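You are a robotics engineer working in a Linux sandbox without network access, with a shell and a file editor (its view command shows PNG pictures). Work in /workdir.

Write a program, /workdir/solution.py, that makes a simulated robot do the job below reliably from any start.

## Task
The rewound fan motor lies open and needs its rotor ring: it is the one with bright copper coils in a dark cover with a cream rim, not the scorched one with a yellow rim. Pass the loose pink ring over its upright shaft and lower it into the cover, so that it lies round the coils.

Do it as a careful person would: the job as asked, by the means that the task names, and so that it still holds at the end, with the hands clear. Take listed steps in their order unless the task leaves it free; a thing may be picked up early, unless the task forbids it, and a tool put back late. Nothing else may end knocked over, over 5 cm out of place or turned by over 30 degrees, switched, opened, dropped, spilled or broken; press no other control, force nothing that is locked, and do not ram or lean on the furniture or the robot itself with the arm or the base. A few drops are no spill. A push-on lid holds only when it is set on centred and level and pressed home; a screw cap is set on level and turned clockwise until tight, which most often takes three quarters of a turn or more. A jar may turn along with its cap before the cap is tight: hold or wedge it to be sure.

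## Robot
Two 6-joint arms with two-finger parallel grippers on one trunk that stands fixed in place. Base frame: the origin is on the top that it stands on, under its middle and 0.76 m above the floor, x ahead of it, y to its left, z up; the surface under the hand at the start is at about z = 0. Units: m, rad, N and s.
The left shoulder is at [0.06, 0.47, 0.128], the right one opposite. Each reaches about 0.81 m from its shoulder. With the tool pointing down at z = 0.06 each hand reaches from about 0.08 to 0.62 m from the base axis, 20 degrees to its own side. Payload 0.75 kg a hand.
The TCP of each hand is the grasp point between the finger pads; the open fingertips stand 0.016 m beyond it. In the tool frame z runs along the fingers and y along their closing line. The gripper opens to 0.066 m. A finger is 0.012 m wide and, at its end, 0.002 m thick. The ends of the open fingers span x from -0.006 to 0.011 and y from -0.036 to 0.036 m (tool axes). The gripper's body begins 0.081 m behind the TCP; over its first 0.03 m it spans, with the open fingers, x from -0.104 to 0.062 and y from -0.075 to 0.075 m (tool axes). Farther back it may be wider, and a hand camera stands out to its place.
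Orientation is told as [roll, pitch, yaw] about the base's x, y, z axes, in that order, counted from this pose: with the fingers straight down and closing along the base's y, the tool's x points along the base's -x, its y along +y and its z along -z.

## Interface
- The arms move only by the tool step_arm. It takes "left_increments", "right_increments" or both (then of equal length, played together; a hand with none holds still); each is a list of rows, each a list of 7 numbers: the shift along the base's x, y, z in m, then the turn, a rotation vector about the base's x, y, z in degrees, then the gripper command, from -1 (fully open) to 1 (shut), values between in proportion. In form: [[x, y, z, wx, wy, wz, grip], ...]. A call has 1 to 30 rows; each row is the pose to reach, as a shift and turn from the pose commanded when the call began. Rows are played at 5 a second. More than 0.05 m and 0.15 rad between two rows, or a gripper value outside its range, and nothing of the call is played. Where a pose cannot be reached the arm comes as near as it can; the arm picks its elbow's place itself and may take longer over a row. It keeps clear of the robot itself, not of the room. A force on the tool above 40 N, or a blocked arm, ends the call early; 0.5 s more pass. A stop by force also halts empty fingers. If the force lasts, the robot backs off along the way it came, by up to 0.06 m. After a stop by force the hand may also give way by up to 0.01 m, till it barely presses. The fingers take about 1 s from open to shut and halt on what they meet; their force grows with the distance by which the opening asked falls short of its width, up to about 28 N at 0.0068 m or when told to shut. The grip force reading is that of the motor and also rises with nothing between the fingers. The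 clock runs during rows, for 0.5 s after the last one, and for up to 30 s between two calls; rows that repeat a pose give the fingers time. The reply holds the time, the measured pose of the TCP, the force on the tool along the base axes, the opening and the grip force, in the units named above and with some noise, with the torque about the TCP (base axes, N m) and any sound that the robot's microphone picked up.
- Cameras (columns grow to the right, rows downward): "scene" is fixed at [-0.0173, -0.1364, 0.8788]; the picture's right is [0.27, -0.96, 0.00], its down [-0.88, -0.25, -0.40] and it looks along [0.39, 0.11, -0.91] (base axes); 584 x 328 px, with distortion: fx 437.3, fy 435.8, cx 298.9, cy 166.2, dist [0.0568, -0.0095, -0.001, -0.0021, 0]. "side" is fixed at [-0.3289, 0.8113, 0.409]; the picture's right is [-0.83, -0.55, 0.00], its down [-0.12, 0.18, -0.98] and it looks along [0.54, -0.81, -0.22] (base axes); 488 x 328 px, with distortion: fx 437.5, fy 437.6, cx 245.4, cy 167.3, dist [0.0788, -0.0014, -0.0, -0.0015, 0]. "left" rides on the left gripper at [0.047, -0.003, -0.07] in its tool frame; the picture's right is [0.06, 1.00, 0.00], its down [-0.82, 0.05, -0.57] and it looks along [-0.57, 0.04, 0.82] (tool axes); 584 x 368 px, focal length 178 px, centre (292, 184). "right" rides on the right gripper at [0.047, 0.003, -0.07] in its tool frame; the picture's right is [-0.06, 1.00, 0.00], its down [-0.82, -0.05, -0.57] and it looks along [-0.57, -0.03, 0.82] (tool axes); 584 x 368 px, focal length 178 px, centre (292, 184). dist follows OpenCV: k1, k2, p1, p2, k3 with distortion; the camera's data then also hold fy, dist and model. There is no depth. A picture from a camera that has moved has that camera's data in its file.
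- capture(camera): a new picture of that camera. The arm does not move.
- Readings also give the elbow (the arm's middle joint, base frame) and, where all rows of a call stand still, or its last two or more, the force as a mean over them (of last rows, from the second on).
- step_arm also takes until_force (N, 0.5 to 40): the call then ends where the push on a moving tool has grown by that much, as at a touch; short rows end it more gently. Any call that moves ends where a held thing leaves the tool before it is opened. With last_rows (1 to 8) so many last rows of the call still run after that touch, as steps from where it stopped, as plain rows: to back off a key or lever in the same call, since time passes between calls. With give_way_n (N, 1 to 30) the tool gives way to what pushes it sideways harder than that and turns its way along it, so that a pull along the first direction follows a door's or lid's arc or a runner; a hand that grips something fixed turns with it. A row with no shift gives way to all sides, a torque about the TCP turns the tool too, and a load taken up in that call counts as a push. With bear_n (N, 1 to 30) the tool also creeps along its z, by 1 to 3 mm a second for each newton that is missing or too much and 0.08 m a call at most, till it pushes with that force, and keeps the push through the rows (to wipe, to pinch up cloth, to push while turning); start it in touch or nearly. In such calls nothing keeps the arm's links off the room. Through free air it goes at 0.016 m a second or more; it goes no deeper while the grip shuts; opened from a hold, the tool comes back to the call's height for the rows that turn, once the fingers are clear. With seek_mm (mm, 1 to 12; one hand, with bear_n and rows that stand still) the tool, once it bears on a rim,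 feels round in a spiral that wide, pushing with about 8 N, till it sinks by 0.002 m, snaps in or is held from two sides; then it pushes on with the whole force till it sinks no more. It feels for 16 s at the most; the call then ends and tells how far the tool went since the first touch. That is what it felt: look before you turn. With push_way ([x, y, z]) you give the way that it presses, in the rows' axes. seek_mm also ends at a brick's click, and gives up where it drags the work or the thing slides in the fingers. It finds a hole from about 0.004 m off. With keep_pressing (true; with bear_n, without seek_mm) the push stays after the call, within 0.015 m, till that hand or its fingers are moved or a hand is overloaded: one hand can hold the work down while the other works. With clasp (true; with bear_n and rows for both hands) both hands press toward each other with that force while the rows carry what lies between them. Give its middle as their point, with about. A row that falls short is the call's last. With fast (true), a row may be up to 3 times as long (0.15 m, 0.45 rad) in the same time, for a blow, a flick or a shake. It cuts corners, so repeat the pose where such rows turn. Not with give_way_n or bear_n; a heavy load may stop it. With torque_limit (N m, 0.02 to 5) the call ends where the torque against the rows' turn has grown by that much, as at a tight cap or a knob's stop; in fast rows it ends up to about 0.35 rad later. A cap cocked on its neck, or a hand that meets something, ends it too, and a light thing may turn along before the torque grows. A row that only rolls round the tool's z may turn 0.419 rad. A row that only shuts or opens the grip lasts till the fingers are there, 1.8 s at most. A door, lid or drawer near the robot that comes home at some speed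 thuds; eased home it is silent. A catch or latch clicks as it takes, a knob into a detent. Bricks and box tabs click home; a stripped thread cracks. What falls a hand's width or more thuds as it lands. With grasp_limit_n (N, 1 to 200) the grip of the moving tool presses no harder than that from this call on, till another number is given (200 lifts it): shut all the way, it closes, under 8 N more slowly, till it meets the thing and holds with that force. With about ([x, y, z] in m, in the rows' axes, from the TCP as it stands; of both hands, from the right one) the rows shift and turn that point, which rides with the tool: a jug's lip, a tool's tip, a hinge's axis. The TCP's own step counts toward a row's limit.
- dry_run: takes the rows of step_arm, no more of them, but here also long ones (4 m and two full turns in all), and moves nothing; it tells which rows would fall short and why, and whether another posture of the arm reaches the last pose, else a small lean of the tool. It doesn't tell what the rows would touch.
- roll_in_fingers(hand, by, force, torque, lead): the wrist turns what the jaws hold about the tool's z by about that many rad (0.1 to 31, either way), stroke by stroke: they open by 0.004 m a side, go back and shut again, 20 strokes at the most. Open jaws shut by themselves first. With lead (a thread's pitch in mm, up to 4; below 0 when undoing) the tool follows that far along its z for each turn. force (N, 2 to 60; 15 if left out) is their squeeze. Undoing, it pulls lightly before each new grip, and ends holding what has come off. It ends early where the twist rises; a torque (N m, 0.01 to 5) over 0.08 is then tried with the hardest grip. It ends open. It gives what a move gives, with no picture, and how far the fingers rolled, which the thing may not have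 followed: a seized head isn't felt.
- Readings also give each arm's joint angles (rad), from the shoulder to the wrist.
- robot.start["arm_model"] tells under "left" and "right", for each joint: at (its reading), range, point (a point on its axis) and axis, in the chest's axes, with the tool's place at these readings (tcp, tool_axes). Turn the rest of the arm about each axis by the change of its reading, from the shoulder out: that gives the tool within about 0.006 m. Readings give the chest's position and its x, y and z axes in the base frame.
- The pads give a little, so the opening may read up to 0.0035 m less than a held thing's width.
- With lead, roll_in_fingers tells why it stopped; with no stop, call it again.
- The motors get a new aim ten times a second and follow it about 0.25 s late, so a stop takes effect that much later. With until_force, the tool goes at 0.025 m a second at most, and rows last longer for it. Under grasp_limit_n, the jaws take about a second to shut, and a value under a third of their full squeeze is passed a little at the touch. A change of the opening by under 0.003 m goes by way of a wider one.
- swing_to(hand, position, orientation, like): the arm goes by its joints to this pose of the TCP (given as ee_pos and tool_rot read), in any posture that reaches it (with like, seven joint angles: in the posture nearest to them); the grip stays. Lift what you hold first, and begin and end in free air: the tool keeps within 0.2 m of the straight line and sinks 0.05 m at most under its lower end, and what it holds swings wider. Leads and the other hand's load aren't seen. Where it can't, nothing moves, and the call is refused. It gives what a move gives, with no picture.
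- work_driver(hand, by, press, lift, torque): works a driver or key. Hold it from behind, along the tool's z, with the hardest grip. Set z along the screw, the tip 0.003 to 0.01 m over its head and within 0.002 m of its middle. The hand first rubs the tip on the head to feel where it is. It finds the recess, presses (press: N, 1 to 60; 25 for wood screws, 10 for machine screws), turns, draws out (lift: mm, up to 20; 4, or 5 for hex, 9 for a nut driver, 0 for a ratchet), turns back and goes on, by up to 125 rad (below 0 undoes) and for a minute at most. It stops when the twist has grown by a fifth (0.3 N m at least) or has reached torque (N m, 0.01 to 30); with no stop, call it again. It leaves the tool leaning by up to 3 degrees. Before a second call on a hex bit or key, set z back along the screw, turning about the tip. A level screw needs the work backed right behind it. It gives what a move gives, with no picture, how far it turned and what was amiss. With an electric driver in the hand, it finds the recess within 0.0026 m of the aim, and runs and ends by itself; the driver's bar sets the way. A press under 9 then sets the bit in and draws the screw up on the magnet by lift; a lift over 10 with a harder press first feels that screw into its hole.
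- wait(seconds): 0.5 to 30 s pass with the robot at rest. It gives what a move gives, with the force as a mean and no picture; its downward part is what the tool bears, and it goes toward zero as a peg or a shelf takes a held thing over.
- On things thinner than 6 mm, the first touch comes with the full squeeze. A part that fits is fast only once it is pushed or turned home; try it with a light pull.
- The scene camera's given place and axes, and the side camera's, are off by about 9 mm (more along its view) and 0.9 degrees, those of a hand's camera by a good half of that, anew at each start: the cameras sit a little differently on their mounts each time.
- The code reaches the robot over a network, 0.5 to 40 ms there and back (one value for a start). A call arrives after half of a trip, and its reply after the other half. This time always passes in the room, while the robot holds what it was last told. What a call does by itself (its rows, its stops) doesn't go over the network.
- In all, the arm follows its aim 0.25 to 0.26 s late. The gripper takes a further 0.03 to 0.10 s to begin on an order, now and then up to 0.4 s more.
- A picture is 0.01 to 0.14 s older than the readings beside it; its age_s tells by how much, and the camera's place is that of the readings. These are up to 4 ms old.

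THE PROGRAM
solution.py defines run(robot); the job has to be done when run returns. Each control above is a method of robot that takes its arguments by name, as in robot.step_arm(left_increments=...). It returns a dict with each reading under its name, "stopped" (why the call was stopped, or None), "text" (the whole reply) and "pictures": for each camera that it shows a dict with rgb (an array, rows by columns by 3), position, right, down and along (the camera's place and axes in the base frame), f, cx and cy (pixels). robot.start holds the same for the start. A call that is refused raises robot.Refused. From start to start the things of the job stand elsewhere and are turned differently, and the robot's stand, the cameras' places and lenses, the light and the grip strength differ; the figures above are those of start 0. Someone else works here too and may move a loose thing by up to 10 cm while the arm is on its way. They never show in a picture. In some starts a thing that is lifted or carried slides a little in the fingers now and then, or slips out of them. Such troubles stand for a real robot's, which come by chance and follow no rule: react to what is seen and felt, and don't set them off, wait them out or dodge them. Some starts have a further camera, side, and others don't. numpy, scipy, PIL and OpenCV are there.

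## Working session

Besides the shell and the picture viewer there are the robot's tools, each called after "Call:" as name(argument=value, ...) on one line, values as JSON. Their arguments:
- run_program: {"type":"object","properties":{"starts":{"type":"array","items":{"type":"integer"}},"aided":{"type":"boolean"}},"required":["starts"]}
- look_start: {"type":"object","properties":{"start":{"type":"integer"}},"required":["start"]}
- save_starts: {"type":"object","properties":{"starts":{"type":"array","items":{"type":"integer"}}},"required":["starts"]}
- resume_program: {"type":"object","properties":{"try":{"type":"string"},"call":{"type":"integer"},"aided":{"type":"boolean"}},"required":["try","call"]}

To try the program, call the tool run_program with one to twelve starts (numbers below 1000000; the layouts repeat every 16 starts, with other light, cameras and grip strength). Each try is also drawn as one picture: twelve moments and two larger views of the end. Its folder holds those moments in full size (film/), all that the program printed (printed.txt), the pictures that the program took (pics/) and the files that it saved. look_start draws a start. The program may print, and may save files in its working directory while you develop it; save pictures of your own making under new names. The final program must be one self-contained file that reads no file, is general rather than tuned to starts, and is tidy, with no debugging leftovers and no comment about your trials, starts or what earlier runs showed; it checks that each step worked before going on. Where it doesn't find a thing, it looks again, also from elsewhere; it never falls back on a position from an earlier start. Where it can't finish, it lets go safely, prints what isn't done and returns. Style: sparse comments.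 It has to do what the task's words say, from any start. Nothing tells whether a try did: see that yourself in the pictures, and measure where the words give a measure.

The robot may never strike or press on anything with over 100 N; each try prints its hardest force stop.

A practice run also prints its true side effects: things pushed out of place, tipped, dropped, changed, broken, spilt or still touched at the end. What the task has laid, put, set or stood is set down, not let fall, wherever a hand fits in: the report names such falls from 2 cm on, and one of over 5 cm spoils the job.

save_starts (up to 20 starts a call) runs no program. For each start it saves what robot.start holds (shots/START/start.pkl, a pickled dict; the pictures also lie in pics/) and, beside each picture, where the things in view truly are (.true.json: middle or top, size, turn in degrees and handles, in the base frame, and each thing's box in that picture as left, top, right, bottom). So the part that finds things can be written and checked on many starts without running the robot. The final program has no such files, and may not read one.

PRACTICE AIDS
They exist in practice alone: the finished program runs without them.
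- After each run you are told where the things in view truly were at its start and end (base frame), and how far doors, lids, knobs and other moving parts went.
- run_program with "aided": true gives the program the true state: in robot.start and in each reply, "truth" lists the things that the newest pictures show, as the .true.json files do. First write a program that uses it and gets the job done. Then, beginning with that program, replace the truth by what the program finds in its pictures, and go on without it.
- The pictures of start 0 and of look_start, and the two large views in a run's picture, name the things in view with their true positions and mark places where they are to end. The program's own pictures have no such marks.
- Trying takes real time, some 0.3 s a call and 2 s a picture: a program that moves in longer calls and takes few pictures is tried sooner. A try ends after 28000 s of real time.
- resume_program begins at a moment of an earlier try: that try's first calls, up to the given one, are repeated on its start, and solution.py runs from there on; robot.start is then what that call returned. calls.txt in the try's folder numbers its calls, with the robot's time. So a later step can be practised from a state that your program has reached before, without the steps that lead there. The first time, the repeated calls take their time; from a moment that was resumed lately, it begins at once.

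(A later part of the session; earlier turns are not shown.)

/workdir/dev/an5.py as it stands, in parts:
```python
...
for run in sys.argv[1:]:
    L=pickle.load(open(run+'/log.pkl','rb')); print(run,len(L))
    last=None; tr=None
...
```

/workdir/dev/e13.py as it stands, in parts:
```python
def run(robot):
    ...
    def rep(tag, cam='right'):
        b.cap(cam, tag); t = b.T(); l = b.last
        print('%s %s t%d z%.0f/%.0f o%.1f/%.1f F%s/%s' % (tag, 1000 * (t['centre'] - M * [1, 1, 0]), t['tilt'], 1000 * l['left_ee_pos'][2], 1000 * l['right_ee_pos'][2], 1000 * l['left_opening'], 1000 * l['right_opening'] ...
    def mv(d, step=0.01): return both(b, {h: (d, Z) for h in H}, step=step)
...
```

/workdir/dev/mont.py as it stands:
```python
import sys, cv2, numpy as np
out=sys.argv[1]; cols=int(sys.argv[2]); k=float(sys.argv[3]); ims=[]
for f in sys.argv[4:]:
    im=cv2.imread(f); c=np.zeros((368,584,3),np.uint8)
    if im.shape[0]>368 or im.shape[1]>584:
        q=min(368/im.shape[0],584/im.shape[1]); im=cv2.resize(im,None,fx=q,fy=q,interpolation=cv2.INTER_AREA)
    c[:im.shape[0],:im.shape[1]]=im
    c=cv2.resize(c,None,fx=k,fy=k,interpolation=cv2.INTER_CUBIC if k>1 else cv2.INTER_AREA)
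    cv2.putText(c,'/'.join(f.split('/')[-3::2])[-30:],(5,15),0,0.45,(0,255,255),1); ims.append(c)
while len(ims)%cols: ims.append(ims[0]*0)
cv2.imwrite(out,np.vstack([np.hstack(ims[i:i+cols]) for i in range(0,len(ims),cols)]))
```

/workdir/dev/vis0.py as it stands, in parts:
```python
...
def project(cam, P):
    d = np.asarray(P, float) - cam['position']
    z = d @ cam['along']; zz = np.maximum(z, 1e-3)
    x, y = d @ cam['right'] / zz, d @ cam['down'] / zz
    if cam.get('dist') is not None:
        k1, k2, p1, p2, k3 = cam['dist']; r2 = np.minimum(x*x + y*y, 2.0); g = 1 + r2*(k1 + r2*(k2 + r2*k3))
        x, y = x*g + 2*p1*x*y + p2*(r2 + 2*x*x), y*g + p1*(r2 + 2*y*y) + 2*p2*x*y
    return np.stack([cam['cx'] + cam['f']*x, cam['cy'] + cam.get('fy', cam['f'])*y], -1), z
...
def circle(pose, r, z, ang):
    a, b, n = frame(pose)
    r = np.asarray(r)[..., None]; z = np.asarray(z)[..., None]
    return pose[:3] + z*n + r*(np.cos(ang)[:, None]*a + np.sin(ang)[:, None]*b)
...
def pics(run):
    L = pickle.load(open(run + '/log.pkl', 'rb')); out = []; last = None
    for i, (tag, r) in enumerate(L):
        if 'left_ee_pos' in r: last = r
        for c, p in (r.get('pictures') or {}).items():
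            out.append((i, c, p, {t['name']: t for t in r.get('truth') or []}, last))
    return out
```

Call:
run_program(starts=[2], aided=true)

```text
start 2: the program ran to its end; ended at 40 s after 39 calls; force stops 1, the hardest at 49 N; side effects: fan rotor was dropped, not set down; picture: runs/016_start2/film.png
truly, at the start (base frame, m): old fan rotor ring middle [0.296, -0.187, 0.012], turned 80.0 degrees; rewound fan bottom cover middle [0.29, 0.02, 0.018], turned 90.0 degrees; rewound fan stator middle [0.29, 0.02, 0.077], turned 90.0 degrees; slot insulating paper middle [0.45, -0.212, 0.0]; leather wallet middle [0.478, -0.312, 0.014], turned 76.0 degrees; hexagonal pot middle [0.443, 0.165, 0.02], turned 96.0 degrees; thin screwdriver middle [0.421, 0.076, 0.006], turned -143.0 degrees; plastic tub middle [0.3, -0.41, 0.043], turned 90.0 degrees; combination pliers handle middle [0.37, 0.257, 0.007], turned to 0.0 degrees (shut 0.0, open 32.0); finned motor housing middle [0.542, -0.085, 0.067], turned 90.0 degrees; combination pliers middle [0.351, 0.264, 0.007], turned -144.0 degrees; grey fan top cover middle [0.258, 0.322, 0.073], turned 130.0 degrees; grey fan stator middle [0.258, 0.322, 0.093], turned 130.0 degrees; short screwdriver middle [0.424, 0.252, 0.01], turned -128.0 degrees; grey fan bottom cover middle [0.258, 0.322, 0.034], turned 130.0 degrees; old fan top cover middle [0.603, 0.168, 0.057], turned 90.0 degrees
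truly, at the end (base frame, m): old fan rotor ring middle [0.183, -0.277, 0.012], turned 89.0 degrees; rewound fan bottom cover middle [0.29, 0.02, 0.018], turned 90.0 degrees; plastic tub middle [0.3, -0.41, 0.043], turned 90.0 degrees; rewound fan stator middle [0.29, 0.02, 0.077], turned 90.0 degrees; slot insulating paper middle [0.45, -0.212, 0.0]; leather wallet middle [0.478, -0.312, 0.014], turned 76.0 degrees; grey fan top cover middle [0.258, 0.322, 0.073], turned 130.0 degrees; grey fan stator middle [0.258, 0.322, 0.093], turned 130.0 degrees; grey fan bottom cover middle [0.258, 0.322, 0.034], turned 130.0 degrees; combination pliers handle middle [0.37, 0.257, 0.007], turned to 0.0 degrees (shut 0.0, open 32.0); combination pliers middle [0.351, 0.264, 0.007], turned -144.0 degrees; hexagonal pot middle [0.443, 0.165, 0.02], turned 96.0 degrees; thin screwdriver middle [0.421, 0.076, 0.006], turned -143.0 degrees; notebook middle [0.29, 0.359, 0.008], turned 50.0 degrees; parts tray middle [0.38, -0.65, 0.013], turned 90.0 degrees; short screwdriver middle [0.424, 0.252, 0.01], turned -128.0 degrees
truly, parts that move: combination pliers handle turns from 0 (shut) to 32 (open) degrees: 0 at the start, 0 to 0 on the way, 0 at the end
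in [0.296, -0.187, 0.012] t0 p[0.2609, -0.1838, 0.0207] F[-6. -7.  1.]
towed [0.151, -0.154, 0.012] t0 p[0.0993, -0.1529, 0.0242] F[ 3. 11. -5.]
target [ 0.161 -0.164]
out [0.151, -0.154, 0.012] t0 p[0.1161, -0.1569, 0.09] F[-1. -0. -9.]
   stop stopped in row 5 (right hand): the force on the tool passed its limit at 49 N (t [0.1514, -0.0802, 0.0289] [0.1541, -0.2193, 0.0425]
shut [0.154, -0.15, 0.012] t0 p[0.151, -0.233, 0.0216] F[-0. -7. 10.]
up [0.152, -0.154, 0.096] t3 p[0.1492, -0.2359, 0.1076] F[  0.  -2. -15.]
dropped [0.144, -0.155, 0.012] t0 p[0.1502, -0.2326, 0.1139] F[-0.  0. -8.]
in [0.144, -0.155, 0.012] t0 p[0.1525, -0.1882, 0.0233] F[-1.  3.  7.]
towed [0.183, -0.277, 0.012] t0 p[0.1974, -0.3405, 0.0232] F[ 7.  9. -4.]
target [ 0.18 -0.28]
out [0.183, -0.277, 0.012] t0 p[0.1894, -0.3246, 0.0881] F[-1.  1. -9.]
```

```bash
cd /workdir; python3 - <<'E'
import cv2,numpy as np,glob
fs=sorted(glob.glob('runs/016_start2/pics/*_right.png'))+sorted(glob.glob('runs/016_start2/pics/*_left.png'))
print(fs)
E
python3 dev/mont.py dev/m.png 2 1.4 $(ls runs/016_start2/pics/*_right.png | sed -n '2p;4p;5p;6p') $(ls runs/016_start2/pics/*_left.png | sed -n 2p) $(ls runs/015_start2/pics/*_left.png | sed -n 6p)
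```

```text
['runs/016_start2/pics/000_right.png', 'runs/016_start2/pics/007_right.png', 'runs/016_start2/pics/011_right.png', 'runs/016_start2/pics/014_right.png', 'runs/016_start2/pics/019_right.png', 'runs/016_start2/pics/025_right.png', 'runs/016_start2/pics/027_right.png', 'runs/016_start2/pics/030_right.png', 'runs/016_start2/pics/037_right.png', 'runs/016_start2/pics/041_right.png', 'runs/016_start2/pics/044_right.png', 'runs/016_start2/pics/000_left.png', 'runs/016_start2/pics/020_left.png']
```

View /workdir/dev/m.png

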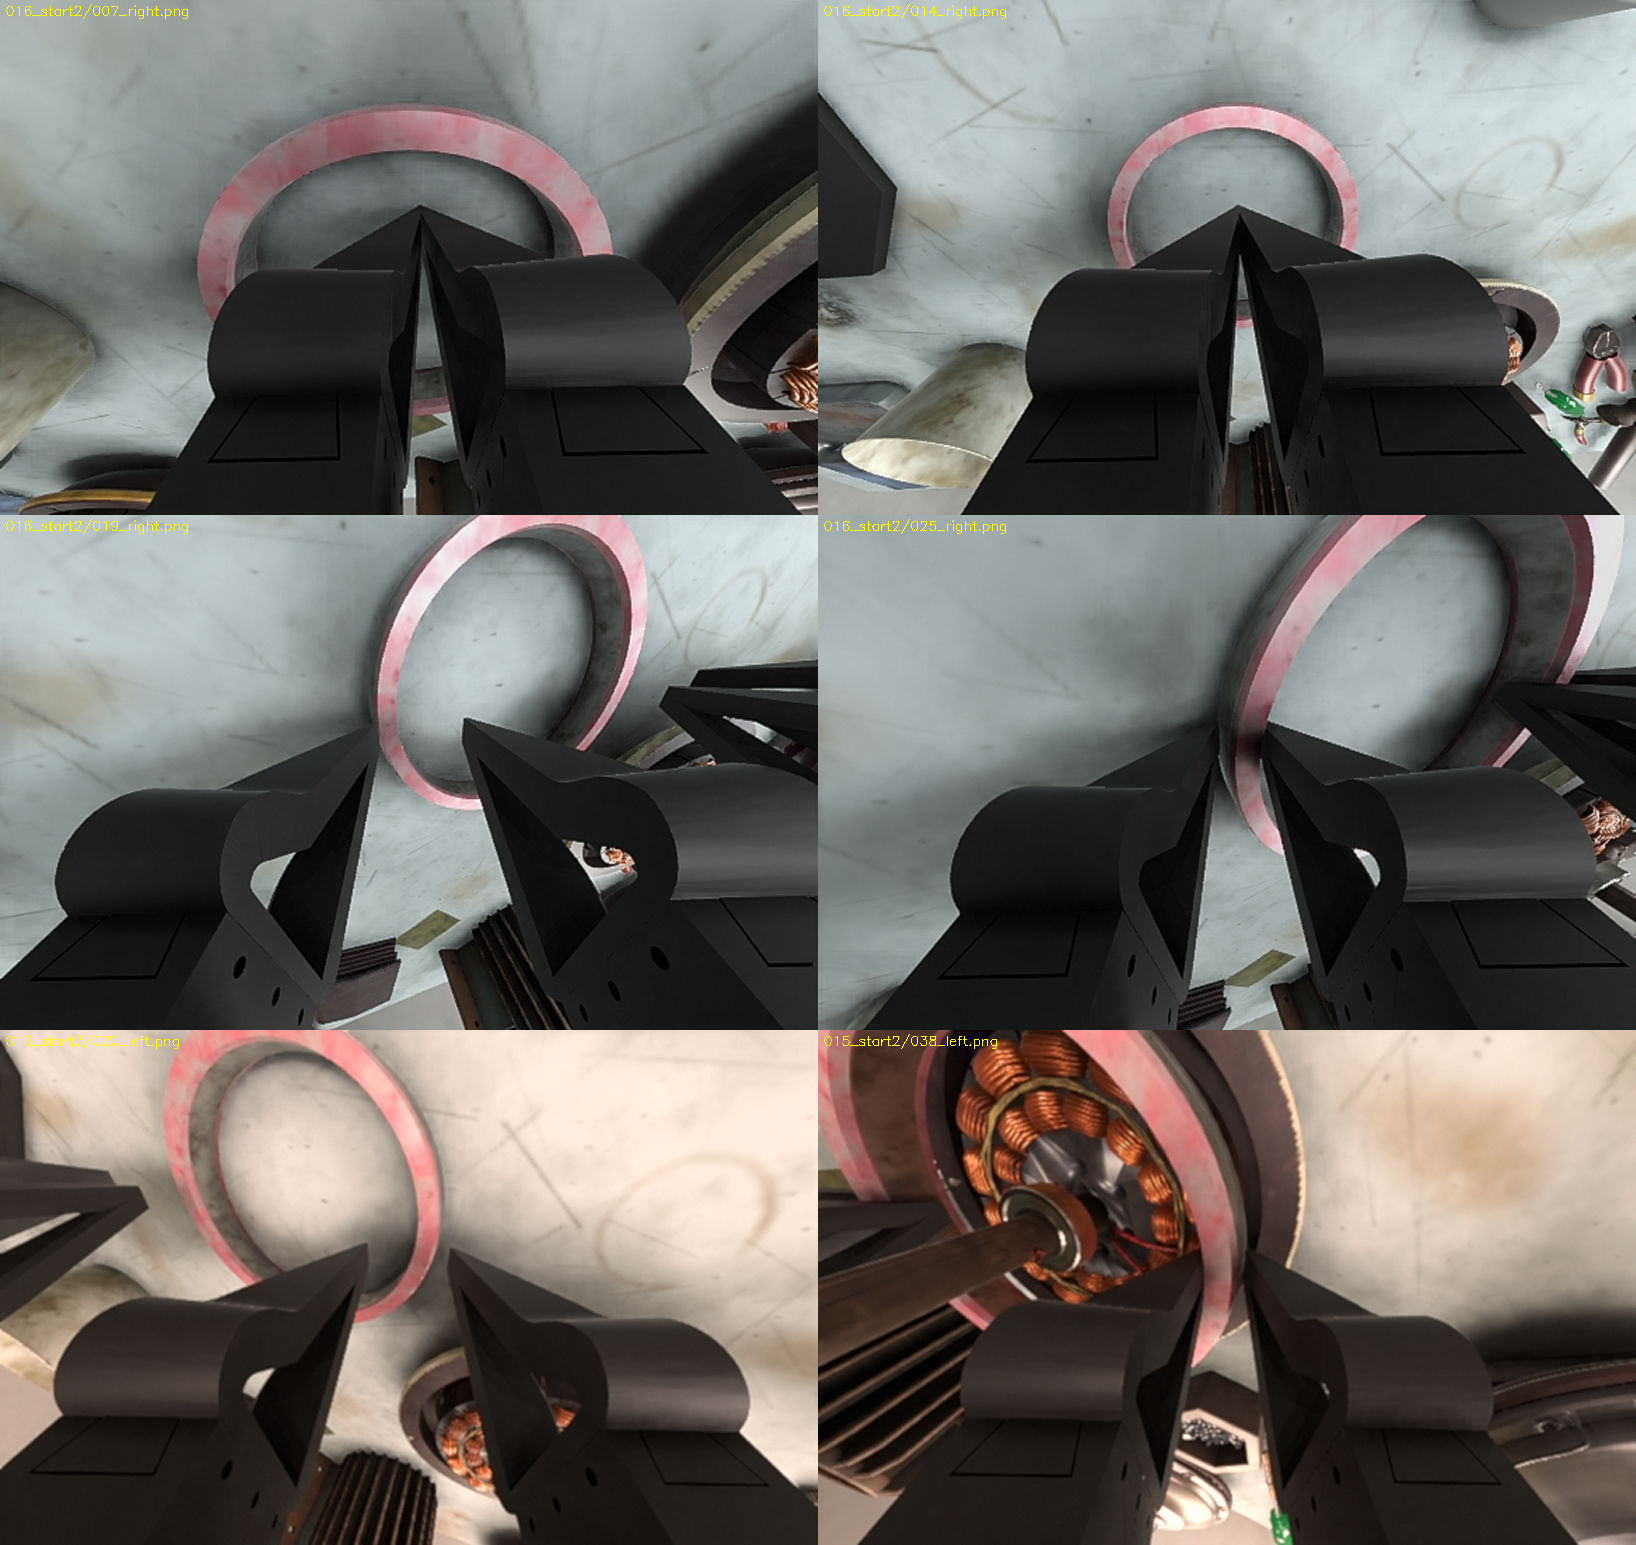

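```bash
mkdir -p /workdir/src; cd /workdir; cat > src/a_head.py <<'E'
"""Carry the pink rotor ring over the rewound motor's shaft with both hands and lower it round the coils."""
import cv2
import numpy as np
from scipy.optimize import least_squares
from scipy.spatial.transform import Rotation

RING_OUT, RING_IN, RING_H = 0.081, 0.069, 0.025
RING_MID = (RING_OUT + RING_IN) / 2
LIP_OUT, LIP_IN = 0.002, 0.004
COVER_R, WELL_R, STATOR_R = 0.0985, 0.083, 0.0684
FLANGE_Z, STATOR_Z, SHAFT_Z = 0.036, 0.042, 0.15
SEATED_Z = 0.0445
UP = np.array([0.0, 0.0, 1.0])
HANDS = ('left', 'right')


def unit(v):
    return v / max(np.linalg.norm(v), 1e-9)


def flat(v):
    return np.array([v[0], v[1], 0.0])


def heading(angle):
    return np.array([np.cos(angle), np.sin(angle), 0.0])


E
cat > src/b_vision.py <<'E'
# A disc's pose is [x, y, z, nx, ny]: the middle of its top face and the slopes of its normal.

def normal(pose):
    return unit(np.array([pose[3], pose[4], 1.0]))


def disc_pose(centre, n):
    return np.array([*centre, n[0] / n[2], n[1] / n[2]])


def tilt(pose):
    return np.degrees(np.arctan(np.hypot(pose[3], pose[4])))


def on_disc(pose, radius, height, angle):
    pose = np.asarray(pose, float)[..., None, :]
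    n = np.concatenate([pose[..., 3:], np.ones_like(pose[..., :1])], -1)
    n /= np.linalg.norm(n, axis=-1, keepdims=True)
    a = np.array([1.0, 0.0, 0.0]) - n[..., :1] * n
    a /= np.linalg.norm(a, axis=-1, keepdims=True)
    radius, height, angle = (np.asarray(v)[..., None] for v in (radius, height, angle))
    return pose[..., :3] + height * n + radius * (np.cos(angle) * a + np.sin(angle) * np.cross(n, a))


class View:
    """One picture with its camera, white-balanced on the bench and split into a few channels."""

    def __init__(self, picture, opening=None):
        self.eye = np.array(picture['position'], float)
        self.axes = np.array([picture['right'], picture['down'], picture['along']], float)
        self.focal = np.array([picture['f'], picture.get('fy', picture['f'])], float)
        self.middle = np.array([picture['cx'], picture['cy']], float)
        self.dist = picture.get('dist')
        rgb = cv2.GaussianBlur(np.asarray(picture['rgb'], np.float32), (0, 0), 0.7)
        self.free = np.ones(rgb.shape[:2], np.float32)
        self.free[:3] = self.free[-3:] = self.free[:, :3] = self.free[:, -3:] = 0
        if opening is not None:
            v, u = np.indices(self.free.shape)
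            beside = np.abs(u - self.middle[0]) - 0.009 * opening * 1e3 * self.focal[0] / 1.8
            self.free[v > self.middle[1] - 34 + 0.45 * np.clip(beside - 8, 0, 100)] = 0
        top, low = rgb.max(2), rgb.min(2)
        pale = (low > 0.7 * top) & (top > 0.5 * np.percentile(top, 95)) & (top < 250)
        white = np.median(rgb[pale], 0) if pale.sum() > 500 else np.full(3, 180.0)
        self.rgb = rgb / white.astype(np.float32)
        r, g, b = np.moveaxis(self.rgb, 2, 0)
        level = (r + g + b) / 3
        self.light = np.log(level + 0.15)
        self.pink = np.clip((r - g + 1.2 * np.minimum(b - g, 0.05)) / (level + 0.25), -0.02, 0.3)
        self.copper = np.clip(np.minimum(r - g, 2.5 * (g - b)), 0, 0.3)
        self.channels = [self.pink, self.pink + 0.12 * self.light, 0.3 * self.light]

    def project(self, points):
        d = (points - self.eye) @ self.axes.T
        xy = d[..., :2] / np.maximum(d[..., 2:], 1e-3)
        if self.dist is not None:
            k1, k2, p1, p2, k3 = self.dist
            x, y = xy[..., 0], xy[..., 1]
            r2 = np.minimum(x * x + y * y, 2.0)
            gain = 1 + r2 * (k1 + r2 * (k2 + r2 * k3))
            xy = np.stack([x * gain + 2 * p1 * x * y + p2 * (r2 + 2 * x * x),
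                           y * gain + 2 * p2 * x * y + p1 * (r2 + 2 * y * y)], -1)
        return self.middle + self.focal * xy

    @staticmethod
    def sample(image, uv):
        uv = np.clip(uv, -10, 5000).astype(np.float32)
        rows = uv.reshape(-1, uv.shape[-2], 2)
        parts = [cv2.remap(image, part[..., 0], part[..., 1], cv2.INTER_LINEAR)
                 for part in np.array_split(rows, len(rows) // 30000 + 1)]
        return np.concatenate(parts).reshape(uv.shape[:-1] + image.shape[2:])

    def behind_ring(self, points, ring):
        n = normal(ring)
        rise = (self.eye - ring[:3]) @ n
        drop = np.maximum((self.eye - points) @ n, 1e-4)
        share = (rise + np.linspace(0, RING_H, 9)[:, None]) / drop
        off = self.eye + share[..., None] * (points - self.eye) - ring[:3]
        radius = np.linalg.norm(off - (off @ n)[..., None] * n, axis=-1)
        return ((np.abs(radius - RING_MID) < 0.009) & (share < 1)).any(0)


PINK, PINK_AND_LIGHT, LIGHT = range(3)
ANGLES = np.arange(180) * np.pi / 90


def edge_rows(radius, height, outward, channel, angles):
    """Rows of radius, height, angle, sign of the channel's outward step, channel."""
    return np.column_stack(np.broadcast_arrays(radius, height, angles, outward, channel))


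def ring_edges(view, pose):
    rows = []
    for radius, side, lip in ((RING_OUT, 1, LIP_OUT), (RING_IN, -1, LIP_IN)):
        top = on_disc(pose, radius, 0.0, ANGLES)
        wall_seen = side * ((view.eye - top) * (top - pose[:3])).sum(1) > 0
        lip_px = np.linalg.norm(view.project(top) - view.project(top - lip * normal(pose)), axis=1)
        rows += [edge_rows(radius, 0.0, -side, PINK_AND_LIGHT, ANGLES[~wall_seen]),
                 edge_rows(radius, -lip, -side, PINK, ANGLES[wall_seen]),
                 edge_rows(radius, 0.0, -side, LIGHT, ANGLES[wall_seen & (lip_px > 4)])]
    return np.concatenate(rows)


def motor_edges(view, pose, ring=None):
    rows = np.concatenate([edge_rows(COVER_R, 0.0, 1, LIGHT, ANGLES), edge_rows(WELL_R, 0.0, 1, LIGHT, ANGLES[::2])])
    points = on_disc(pose, *rows[:, :3].T)
    ray = points - view.eye
    shaft = pose[:3] + np.linspace(0.03, SHAFT_Z - FLANGE_Z, 12)[:, None] * normal(pose) - view.eye
    along = (shaft @ ray.T) / (ray * ray).sum(1)
    hidden = (np.linalg.norm(shaft[:, None] - along[..., None] * ray, axis=-1) < 0.012).any(0)
    if ring is not None:
        hidden |= view.behind_ring(points, ring)
    return rows[~hidden]


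def edge_frames(view, pose, rows):
    """The rows in view, with their pixels and outward normals in the picture."""
    radius, height, angle = rows[:, :3].T
    uv = view.project(on_disc(pose, radius, height, angle))
    tangent = view.project(on_disc(pose, radius, height, angle + 0.01)) - uv
    across = tangent[:, ::-1] * [1, -1] / (np.linalg.norm(tangent, axis=1, keepdims=True) + 1e-9)
    outward = view.project(on_disc(pose, radius + 0.001, height, angle)) - uv
    across *= np.sign((across * outward).sum(1, keepdims=True))
    seen = view.sample(view.free, uv[None])[0] > 0.99
    return rows[seen], uv[seen], across[seen]


def match_edges(view, rows, uv, across, reach):
    steps = np.arange(-reach - 1.5, reach + 1.6, 0.5)
    line = uv[:, None] + steps[:, None] * across[:, None]
    profile = np.choose(rows[:, 4:].astype(int), [view.sample(c, line) for c in view.channels])
    rise = rows[:, 3:4] * (profile[:, 4:] - profile[:, :-4])
    steps = steps[2:-2]
    best = np.argmax(rise[:, 1:-1] * np.exp(-0.5 * (steps[1:-1] / reach) ** 2), 1) + 1
    before, peak, after = (rise[np.arange(len(rows)), best + k] for k in (-1, 0, 1))
    found = (peak > 0.02) & (peak >= before) & (peak >= after)
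    offset = steps[best] + 0.25 * (before - after) / np.minimum(before - 2 * peak + after, -1e-6)
    return found, uv + offset[:, None] * across


class Fit:
    def __init__(self, pose, support=0.0, count=0, info=None):
        self.pose, self.support, self.count, self.info = pose, support, count, info


def fit_disc(view, edges, pose, spread, reaches=(8, 5, 3, 2, 2), prior=None):
    """Move a disc onto the picture's edges; spread is how far it may lie from the prior."""
    pose = np.array(pose, float)
    prior = pose.copy() if prior is None else prior
    for reach in reaches:
        rows, uv, across = edge_frames(view, pose, edges(view, pose))
        if len(rows) < 20:
            return Fit(pose)
        found, hits = match_edges(view, rows, uv, across, reach)
        soft = max(0.6, reach / 4)

        def misses(p):
            return ((view.project(on_disc(p, *rows[found, :3].T)) - hits[found]) * across[found]).sum(1)

        def cost(p):
            miss = misses(p) / soft
            return np.concatenate([0.4 * np.sign(miss) * np.sqrt(np.log1p(miss ** 2)), (p - prior) / spread])

        result = least_squares(cost, pose, x_scale=[1e-3] * 3 + [1e-2] * 2, max_nfev=15)
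        pose = result.x
    count = int((np.abs(misses(pose)) < 1.2).sum())
    return Fit(pose, count / len(rows), count, result.jac.T @ result.jac)


E
cat > dev/tv.py <<'E'
import sys,pickle,numpy as np,cv2,glob,time
exec(''.join(open(f'/workdir/src/{n}.py').read() for n in ('a_head','b_vision')))
np.set_printoptions(precision=1,suppress=True,linewidth=200)
def pics(run):
    L=pickle.load(open(run+'/log.pkl','rb')); last=None; T={}
    for i,(tag,r) in enumerate(L):
        if 'left_ee_pos' in r: last=r
        T=dict(T); T.update({t['name']:t for t in r.get('truth') or []})
        for c,p in (r.get('pictures') or {}).items():
            yield i,c,p,T,last
def draw(p,view,items,k=2):
    im=cv2.resize(p['rgb'][...,::-1],None,fx=k,fy=k,interpolation=cv2.INTER_CUBIC).copy()
    for pose,edges in items:
        rows,uv,ac=edge_frames(view,pose,edges(view,pose))
        if len(rows)==0: continue
        f,h=match_edges(view,rows,uv,ac,2); ok=f&(np.linalg.norm(h-uv,axis=1)<1.2)
        for (u,v),o in zip(uv,ok): cv2.circle(im,(int((u+.5)*k),int((v+.5)*k)),1,(0,255,0) if o else (255,0,0),-1)
    return im
def sheet(ims,out,cols=2):
    ims=list(ims)
    while len(ims)%cols: ims.append(ims[0]*0)
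    cv2.imwrite(out,np.vstack([np.hstack(ims[i:i+cols]) for i in range(0,len(ims),cols)]))
E
cat > dev/t1.py <<'E'
exec(open('/workdir/dev/tv.py').read())
def multi(view,edges,p0,spread,n=12,sd=(.008,.008,.008,.05,.05)):
    rng=np.random.default_rng(0)
    return max((fit_disc(view,edges,p0+rng.normal(size=5)*sd*(k>0),spread,(14,8,5,3,2,2),prior=p0) for k in range(n)),key=lambda f:f.count)
ims=[]; out=[]
for i,c,p,T,last in pics(sys.argv[1]):
    if c not in HANDS or i<int(sys.argv[2]) or i>int(sys.argv[3]): continue
    v=View(p,last[c+'_opening']); t=T['old fan rotor ring']; m=T['rewound fan bottom cover']['centre']
    r=multi(v,ring_edges,np.r_[np.array(t['centre'])+[0,0,.0125],0,0],np.array([.02,.02,.02,.2,.2]))
    me=lambda v,p: motor_edges(v,p,r.pose)
    mo=multi(v,me,np.r_[m[:2],FLANGE_Z,0,0],np.array([.02,.02,.02,.06,.06]))
    n=normal(mo.pose); d=r.pose[:3]-0.0125*normal(r.pose)-mo.pose[:3]; h=d@n; d=d-h*n
    tr=np.array(t['centre'])-[m[0],m[1],FLANGE_Z]
    print(i,c[0],'true',tr*1e3,t['tilt'],'err',np.r_[d[:2],h]*1e3-tr*1e3,'tilt %.1f'%np.degrees(np.arccos(n@normal(r.pose))),'ring %.2f %d'%(r.support,r.count),'motor %.2f %d'%(mo.support,mo.count),(mo.pose[:3]-[m[0],m[1],FLANGE_Z])*1e3,np.degrees(mo.pose[3:]))
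    ims.append(draw(p,v,[(r.pose,ring_edges),(mo.pose,me)])[:460])
sheet(ims[::max(1,len(ims)//6)|1][:6],'dev/m.png')
E
time python3 dev/t1.py runs/015_start2 17 50
```

```text
18 r true [  1.   1. 145.] 3 err [-4.9 -9.7  7.6] tilt 3.7 ring 0.37 62 motor 0.82 115 [ -0.4  -4.6 -12.3] [0.5 2.1]
19 l true [  1.   1. 145.] 3 err [-1.2  0.7  2. ] tilt 4.4 ring 0.48 48 motor 0.90 129 [10.2 -2.3 -8.4] [-1.9 -0.3]
22 r true [-1.  3. 85.] 1 err [-1.6 -1.8  3.6] tilt 0.7 ring 0.50 82 motor 0.86 103 [ -1.3  -2.4 -11.4] [0.3 2. ]Traceback (most recent call last):
  File "/workdir/dev/t1.py", line 11, in <module>
    mo=multi(v,me,np.r_[m[:2],FLANGE_Z,0,0],np.array([.02,.02,.02,.06,.06]))
  File "/workdir/dev/t1.py", line 4, in multi
    return max((fit_disc(view,edges,p0+rng.normal(size=5)*sd*(k>0),spread,(14,8,5,3,2,2),prior=p0) for k in range(n)),key=lambda f:f.count)
  File "/workdir/dev/t1.py", line 4, in <genexpr>
    return max((fit_disc(view,edges,p0+rng.normal(size=5)*sd*(k>0),spread,(14,8,5,3,2,2),prior=p0) for k in range(n)),key=lambda f:f.count)
                ~~~~~~~~^^^^^^^^^^^^^^^^^^^^^^^^^^^^^^^^^^^^^^^^^^^^^^^^^^^^^^^^^^^^^^^^^^^^^^^^^^
  File "<string>", line 178, in fit_disc
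  File "<string>", line 151, in edge_frames
  File "<string>", line 95, in sample
ValueError: cannot reshape array of size 0 into shape (0,2)

real	0m18.112s
user	0m17.633s
sys	0m0.492s
```

```bash
cd /workdir; python3 - <<'E'
s=open('src/b_vision.py').read()
s=s.replace("""    seen = view.sample(view.free, uv[None])[0] > 0.99
""","""    seen = view.shows(uv)
""")
s=s.replace("""    def behind_ring(""","""    def shows(self, uv):
        index = np.clip(np.rint(uv), 0, np.array(self.free.shape[::-1]) - 1).astype(int)
        return self.free[index[..., 1], index[..., 0]]

    def behind_ring(""")
s=s.replace("np.ones(rgb.shape[:2], np.float32)","np.ones(rgb.shape[:2], bool)").replace("self.free[:, -3:] = 0","self.free[:, -3:] = False").replace("0, 100)] = 0","0, 100)] = False")
s=s.replace("beside = np.abs(u - self.middle[0]) - 0.009 * opening * 1e3 * self.focal[0] / 1.8","beside = np.abs(u - self.middle[0]) - 5 * opening * self.focal[0]")
open('src/b_vision.py','w').write(s)
E
export OMP_NUM_THREADS=1 OPENBLAS_NUM_THREADS=1; nproc; time python3 dev/t1.py runs/015_start2 17 42
```

```text
1
18 r true [  1.   1. 145.] 3 err [  5.3 -11.4  11.3] tilt 5.3 ring 0.36 60 motor 0.85 104 [ -0.5  -4.6 -12.6] [0.5 1.9]
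19 l true [  1.   1. 145.] 3 err [-1.3  0.5  2.1] tilt 4.3 ring 0.51 52 motor 0.88 128 [10.2 -2.3 -8.5] [-1.9 -0.2]
22 r true [-1.  3. 85.] 1 err [-1.7 -1.8  3.7] tilt 0.7 ring 0.49 82 motor 0.81 98 [ -1.3  -2.4 -11.4] [0.3 2. ]
24 r true [ 1.  0. 39.] 1 err [-1.9 -1.5  1. ] tilt 1.0 ring 0.36 60 motor 0.72 69 [-1.4 -0.6 -9.9] [0.4 2.3]
25 l true [ 1.  0. 39.] 1 err [-2.1  1.   2. ] tilt 0.7 ring 0.37 60 motor 0.86 79 [ 4.4 -4.  -6.3] [-1.9 -0.4]
27 r true [ 1.  0. 39.] 1 err [-0.8 -1.4  1.6] tilt 1.0 ring 0.36 59 motor 0.77 72 [-1.8 -0.8 -9.8] [0.3 2.2]
28 l true [ 1.  0. 39.] 1 err [-1.9  1.2  1.3] tilt 1.0 ring 0.38 62 motor 0.83 75 [ 4.3 -4.1 -6. ] [-1.9 -0.5]
30 r true [ 2.  1. 37.] 1 err [-2.  -1.7  1. ] tilt 1.2 ring 0.38 64 motor 0.72 67 [-1.8 -0.6 -9.9] [0.3 2.1]
31 l true [ 2.  1. 37.] 1 err [-2.8  0.9  3.1] tilt 1.0 ring 0.38 61 motor 0.83 69 [ 4.4 -3.9 -6.2] [-1.8 -0.4]
33 r true [ 5.  1. 29.] 1 err [-0.4 -2.6  3.1] tilt 0.5 ring 0.40 64 motor 0.67 43 [ -1.8  -0.7 -10.5] [0.6 1.8]
34 l true [ 5.  1. 29.] 1 err [-1.6  0.6  1.2] tilt 1.1 ring 0.35 58 motor 0.77 40 [ 3.7 -4.  -6. ] [-2.  -0.6]
36 r true [ 6.  1. 20.] 1 err [-1.8 -2.1  1.6] tilt 1.5 ring 0.42 66 motor 0.59 19 [ -1.3   0.2 -10.7] [-0.   1.8]
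37 l true [ 6.  1. 20.] 1 err [-3.9  1.9  6.4] tilt 0.5 ring 0.27 46 motor 0.71 30 [ 3.2 -4.  -9.5] [ 0.4 -1.4]
39 r true [ 6.  1. 17.] 4 err [-1.3 -0.5 -1.7] tilt 3.8 ring 0.41 55 motor 0.67 16 [-1.6 -0.2 -7.4] [-0.2 -0.2]
40 l true [ 6.  1. 17.] 4 err [-3.2  1.9  4.1] tilt 3.9 ring 0.36 68 motor 0.84 27 [ 3.1 -4.9 -7.1] [-0.4  0.1]
42 r true [ 0.  1. 25.] 6 err [-0.6 -0.4  0.6] tilt 5.4 ring 0.38 50 motor 0.78 54 [-2.1 -0.5 -9.7] [0.3 2. ]
real	0m56.892s
user	0m56.618s
sys	0m0.272s
```

View /workdir/dev/m.png

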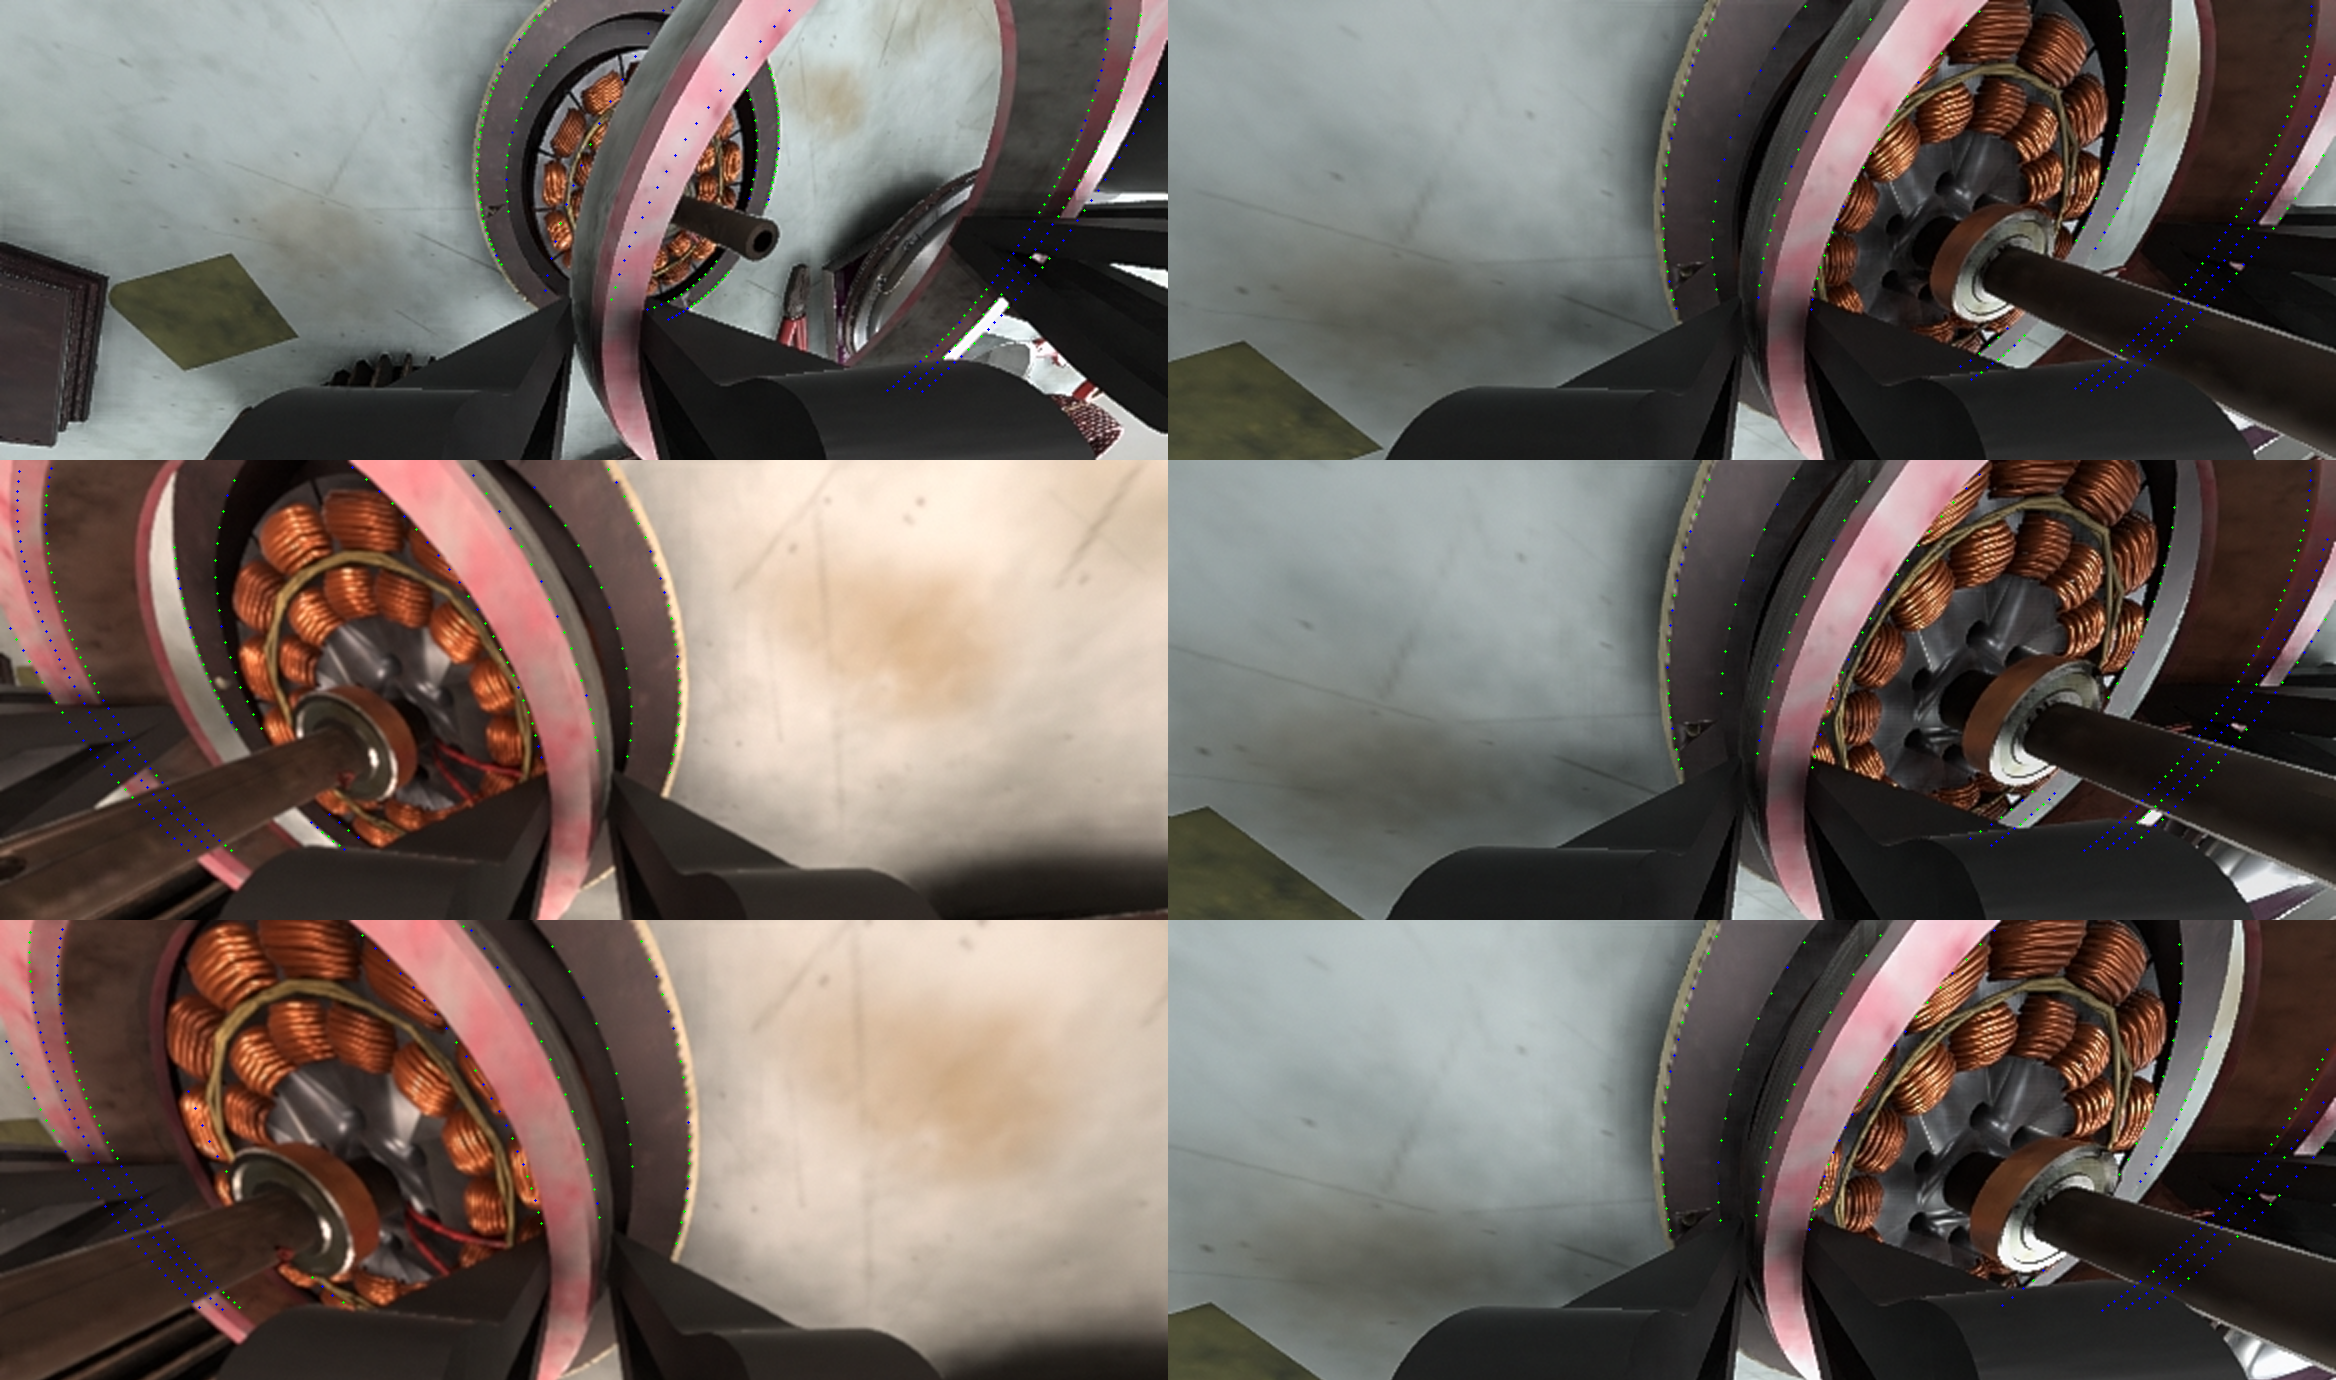

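```bash
cd /workdir; export OMP_NUM_THREADS=1 OPENBLAS_NUM_THREADS=1; cat > dev/t2.py <<'E'
exec(open('/workdir/dev/tv.py').read())
G=dict(ri=0.069,H=0.025,li=0.005,lo=0.003,bi=0.003)
def E(view,pose):
    rows=[]
    for radius,side,lip in ((RING_OUT,1,G['lo']),(G['ri'],-1,G['li'])):
        top=on_disc(pose,radius,0.0,ANGLES); ws=side*((view.eye-top)*(top-pose[:3])).sum(1)>0
        px=np.linalg.norm(view.project(top)-view.project(top-0.001*normal(pose)),axis=1)
        rows+=[edge_rows(radius,0.0,-side,PINK_AND_LIGHT,ANGLES[~ws]),edge_rows(radius,-lip,-side,PINK,ANGLES[ws&(px>.5)]),edge_rows(radius,0.0,-side,LIGHT,ANGLES[ws&(px>.7)])]
        if side<0: rows+=[edge_rows(radius,-G['H'],-1,LIGHT,ANGLES[ws&(px>.5)])]
    return np.concatenate(rows)
S=[]
for run,ids in (('016_start2',(17,18,22)),('013_start9',(5,11)),('011_start6',range(0,14)),('011_start1',range(0,14)),('010_start3',range(0,8)),('010_start4',range(0,8)),('010_start7',range(0,8))):
    for i,c,p,T,last in pics('runs/'+run):
        t=T['old fan rotor ring']
        if c in HANDS and (i in ids or run[:3]=='016' and 14<i<26) and t['centre'][2]<0.014 and i>0:
            v=View(p,last[c+'_opening']); p0=np.r_[np.array(t['centre'])+[0,0,.0125],0,0]; rng=np.random.default_rng(0)
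            f=max((fit_disc(v,E,p0+rng.normal(size=5)*[.007,.007,.007,.03,.03]*(k>0),np.array([.02,.02,.02,.1,.1]),(14,8,5,3),prior=p0) for k in range(6)),key=lambda f:f.count)
            print(run,i,c,'%.2f %d'%(f.support,f.count))
            if f.count>70: S.append([v,f.pose,p])
for it in range(4):
    D=[]
    for v,pose,p in S:
        rows,uv,ac=edge_frames(v,pose,E(v,pose)); f,h=match_edges(v,rows,uv,ac,3 if it<2 else 2); D.append((rows[f],h[f],ac[f]))
    g0=dict(G)
    def res(x):
        out=[]
        for k,((v,_,_),(rows,h,ac)) in enumerate(zip(S,D)):
            r=np.where(rows[:,0]<0.075,x[0],RING_OUT); z=rows[:,1].copy()
            for name,val in zip(('H','li','lo'),x[1:4]): z[rows[:,1]==-g0[name]]=-val
            out.append(((v.project(on_disc(x[4+5*k:9+5*k],r,z,rows[:,2]))-h)*ac).sum(1))
        return np.concatenate(out)
    x=least_squares(res,np.r_[G['ri'],G['H'],G['li'],G['lo'],np.concatenate([s[1] for s in S])],loss='cauchy',f_scale=.6,x_scale='jac',max_nfev=12).x
    G.update(zip(('ri','H','li','lo'),x[:4])); print({k:round(float(v)*1e3,2) for k,v in G.items()},np.median(np.abs(res(x))))
    for k,s in enumerate(S): s[1]=x[4+5*k:9+5*k]
sheet([draw(p,v,[(pose,E)])[:460,200:] for v,pose,p in S[:6]],'dev/m.png')
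E
time python3 dev/t2.py
```

```text
016_start2 17 right 0.58 207
016_start2 18 left 0.40 145
016_start2 22 right 0.48 149
013_start9 5 right 0.64 162
011_start6 2 right 0.86 138
011_start6 5 right 0.48 177
011_start6 10 left 0.53 138
011_start6 12 right 0.40 109
011_start1 2 right 0.90 145
011_start1 5 right 0.71 233
011_start1 10 left 0.31 88
011_start1 12 right 0.43 116
010_start3 6 right 0.39 88
010_start4 6 right 0.61 146
010_start7 6 right 0.41 90
{'ri': 69.93, 'H': 24.51, 'li': 4.89, 'lo': 5.0, 'bi': 3.0} 0.22369838785441395
{'ri': 70.51, 'H': 24.41, 'li': 4.87, 'lo': 6.06, 'bi': 3.0} 0.22430505232939735
{'ri': 70.76, 'H': 24.41, 'li': 4.89, 'lo': 6.43, 'bi': 3.0} 0.19505948503031106
{'ri': 70.88, 'H': 24.43, 'li': 4.88, 'lo': 6.58, 'bi': 3.0} 0.18995529573748293
real	0m26.836s
user	0m26.242s
sys	0m0.441s
```

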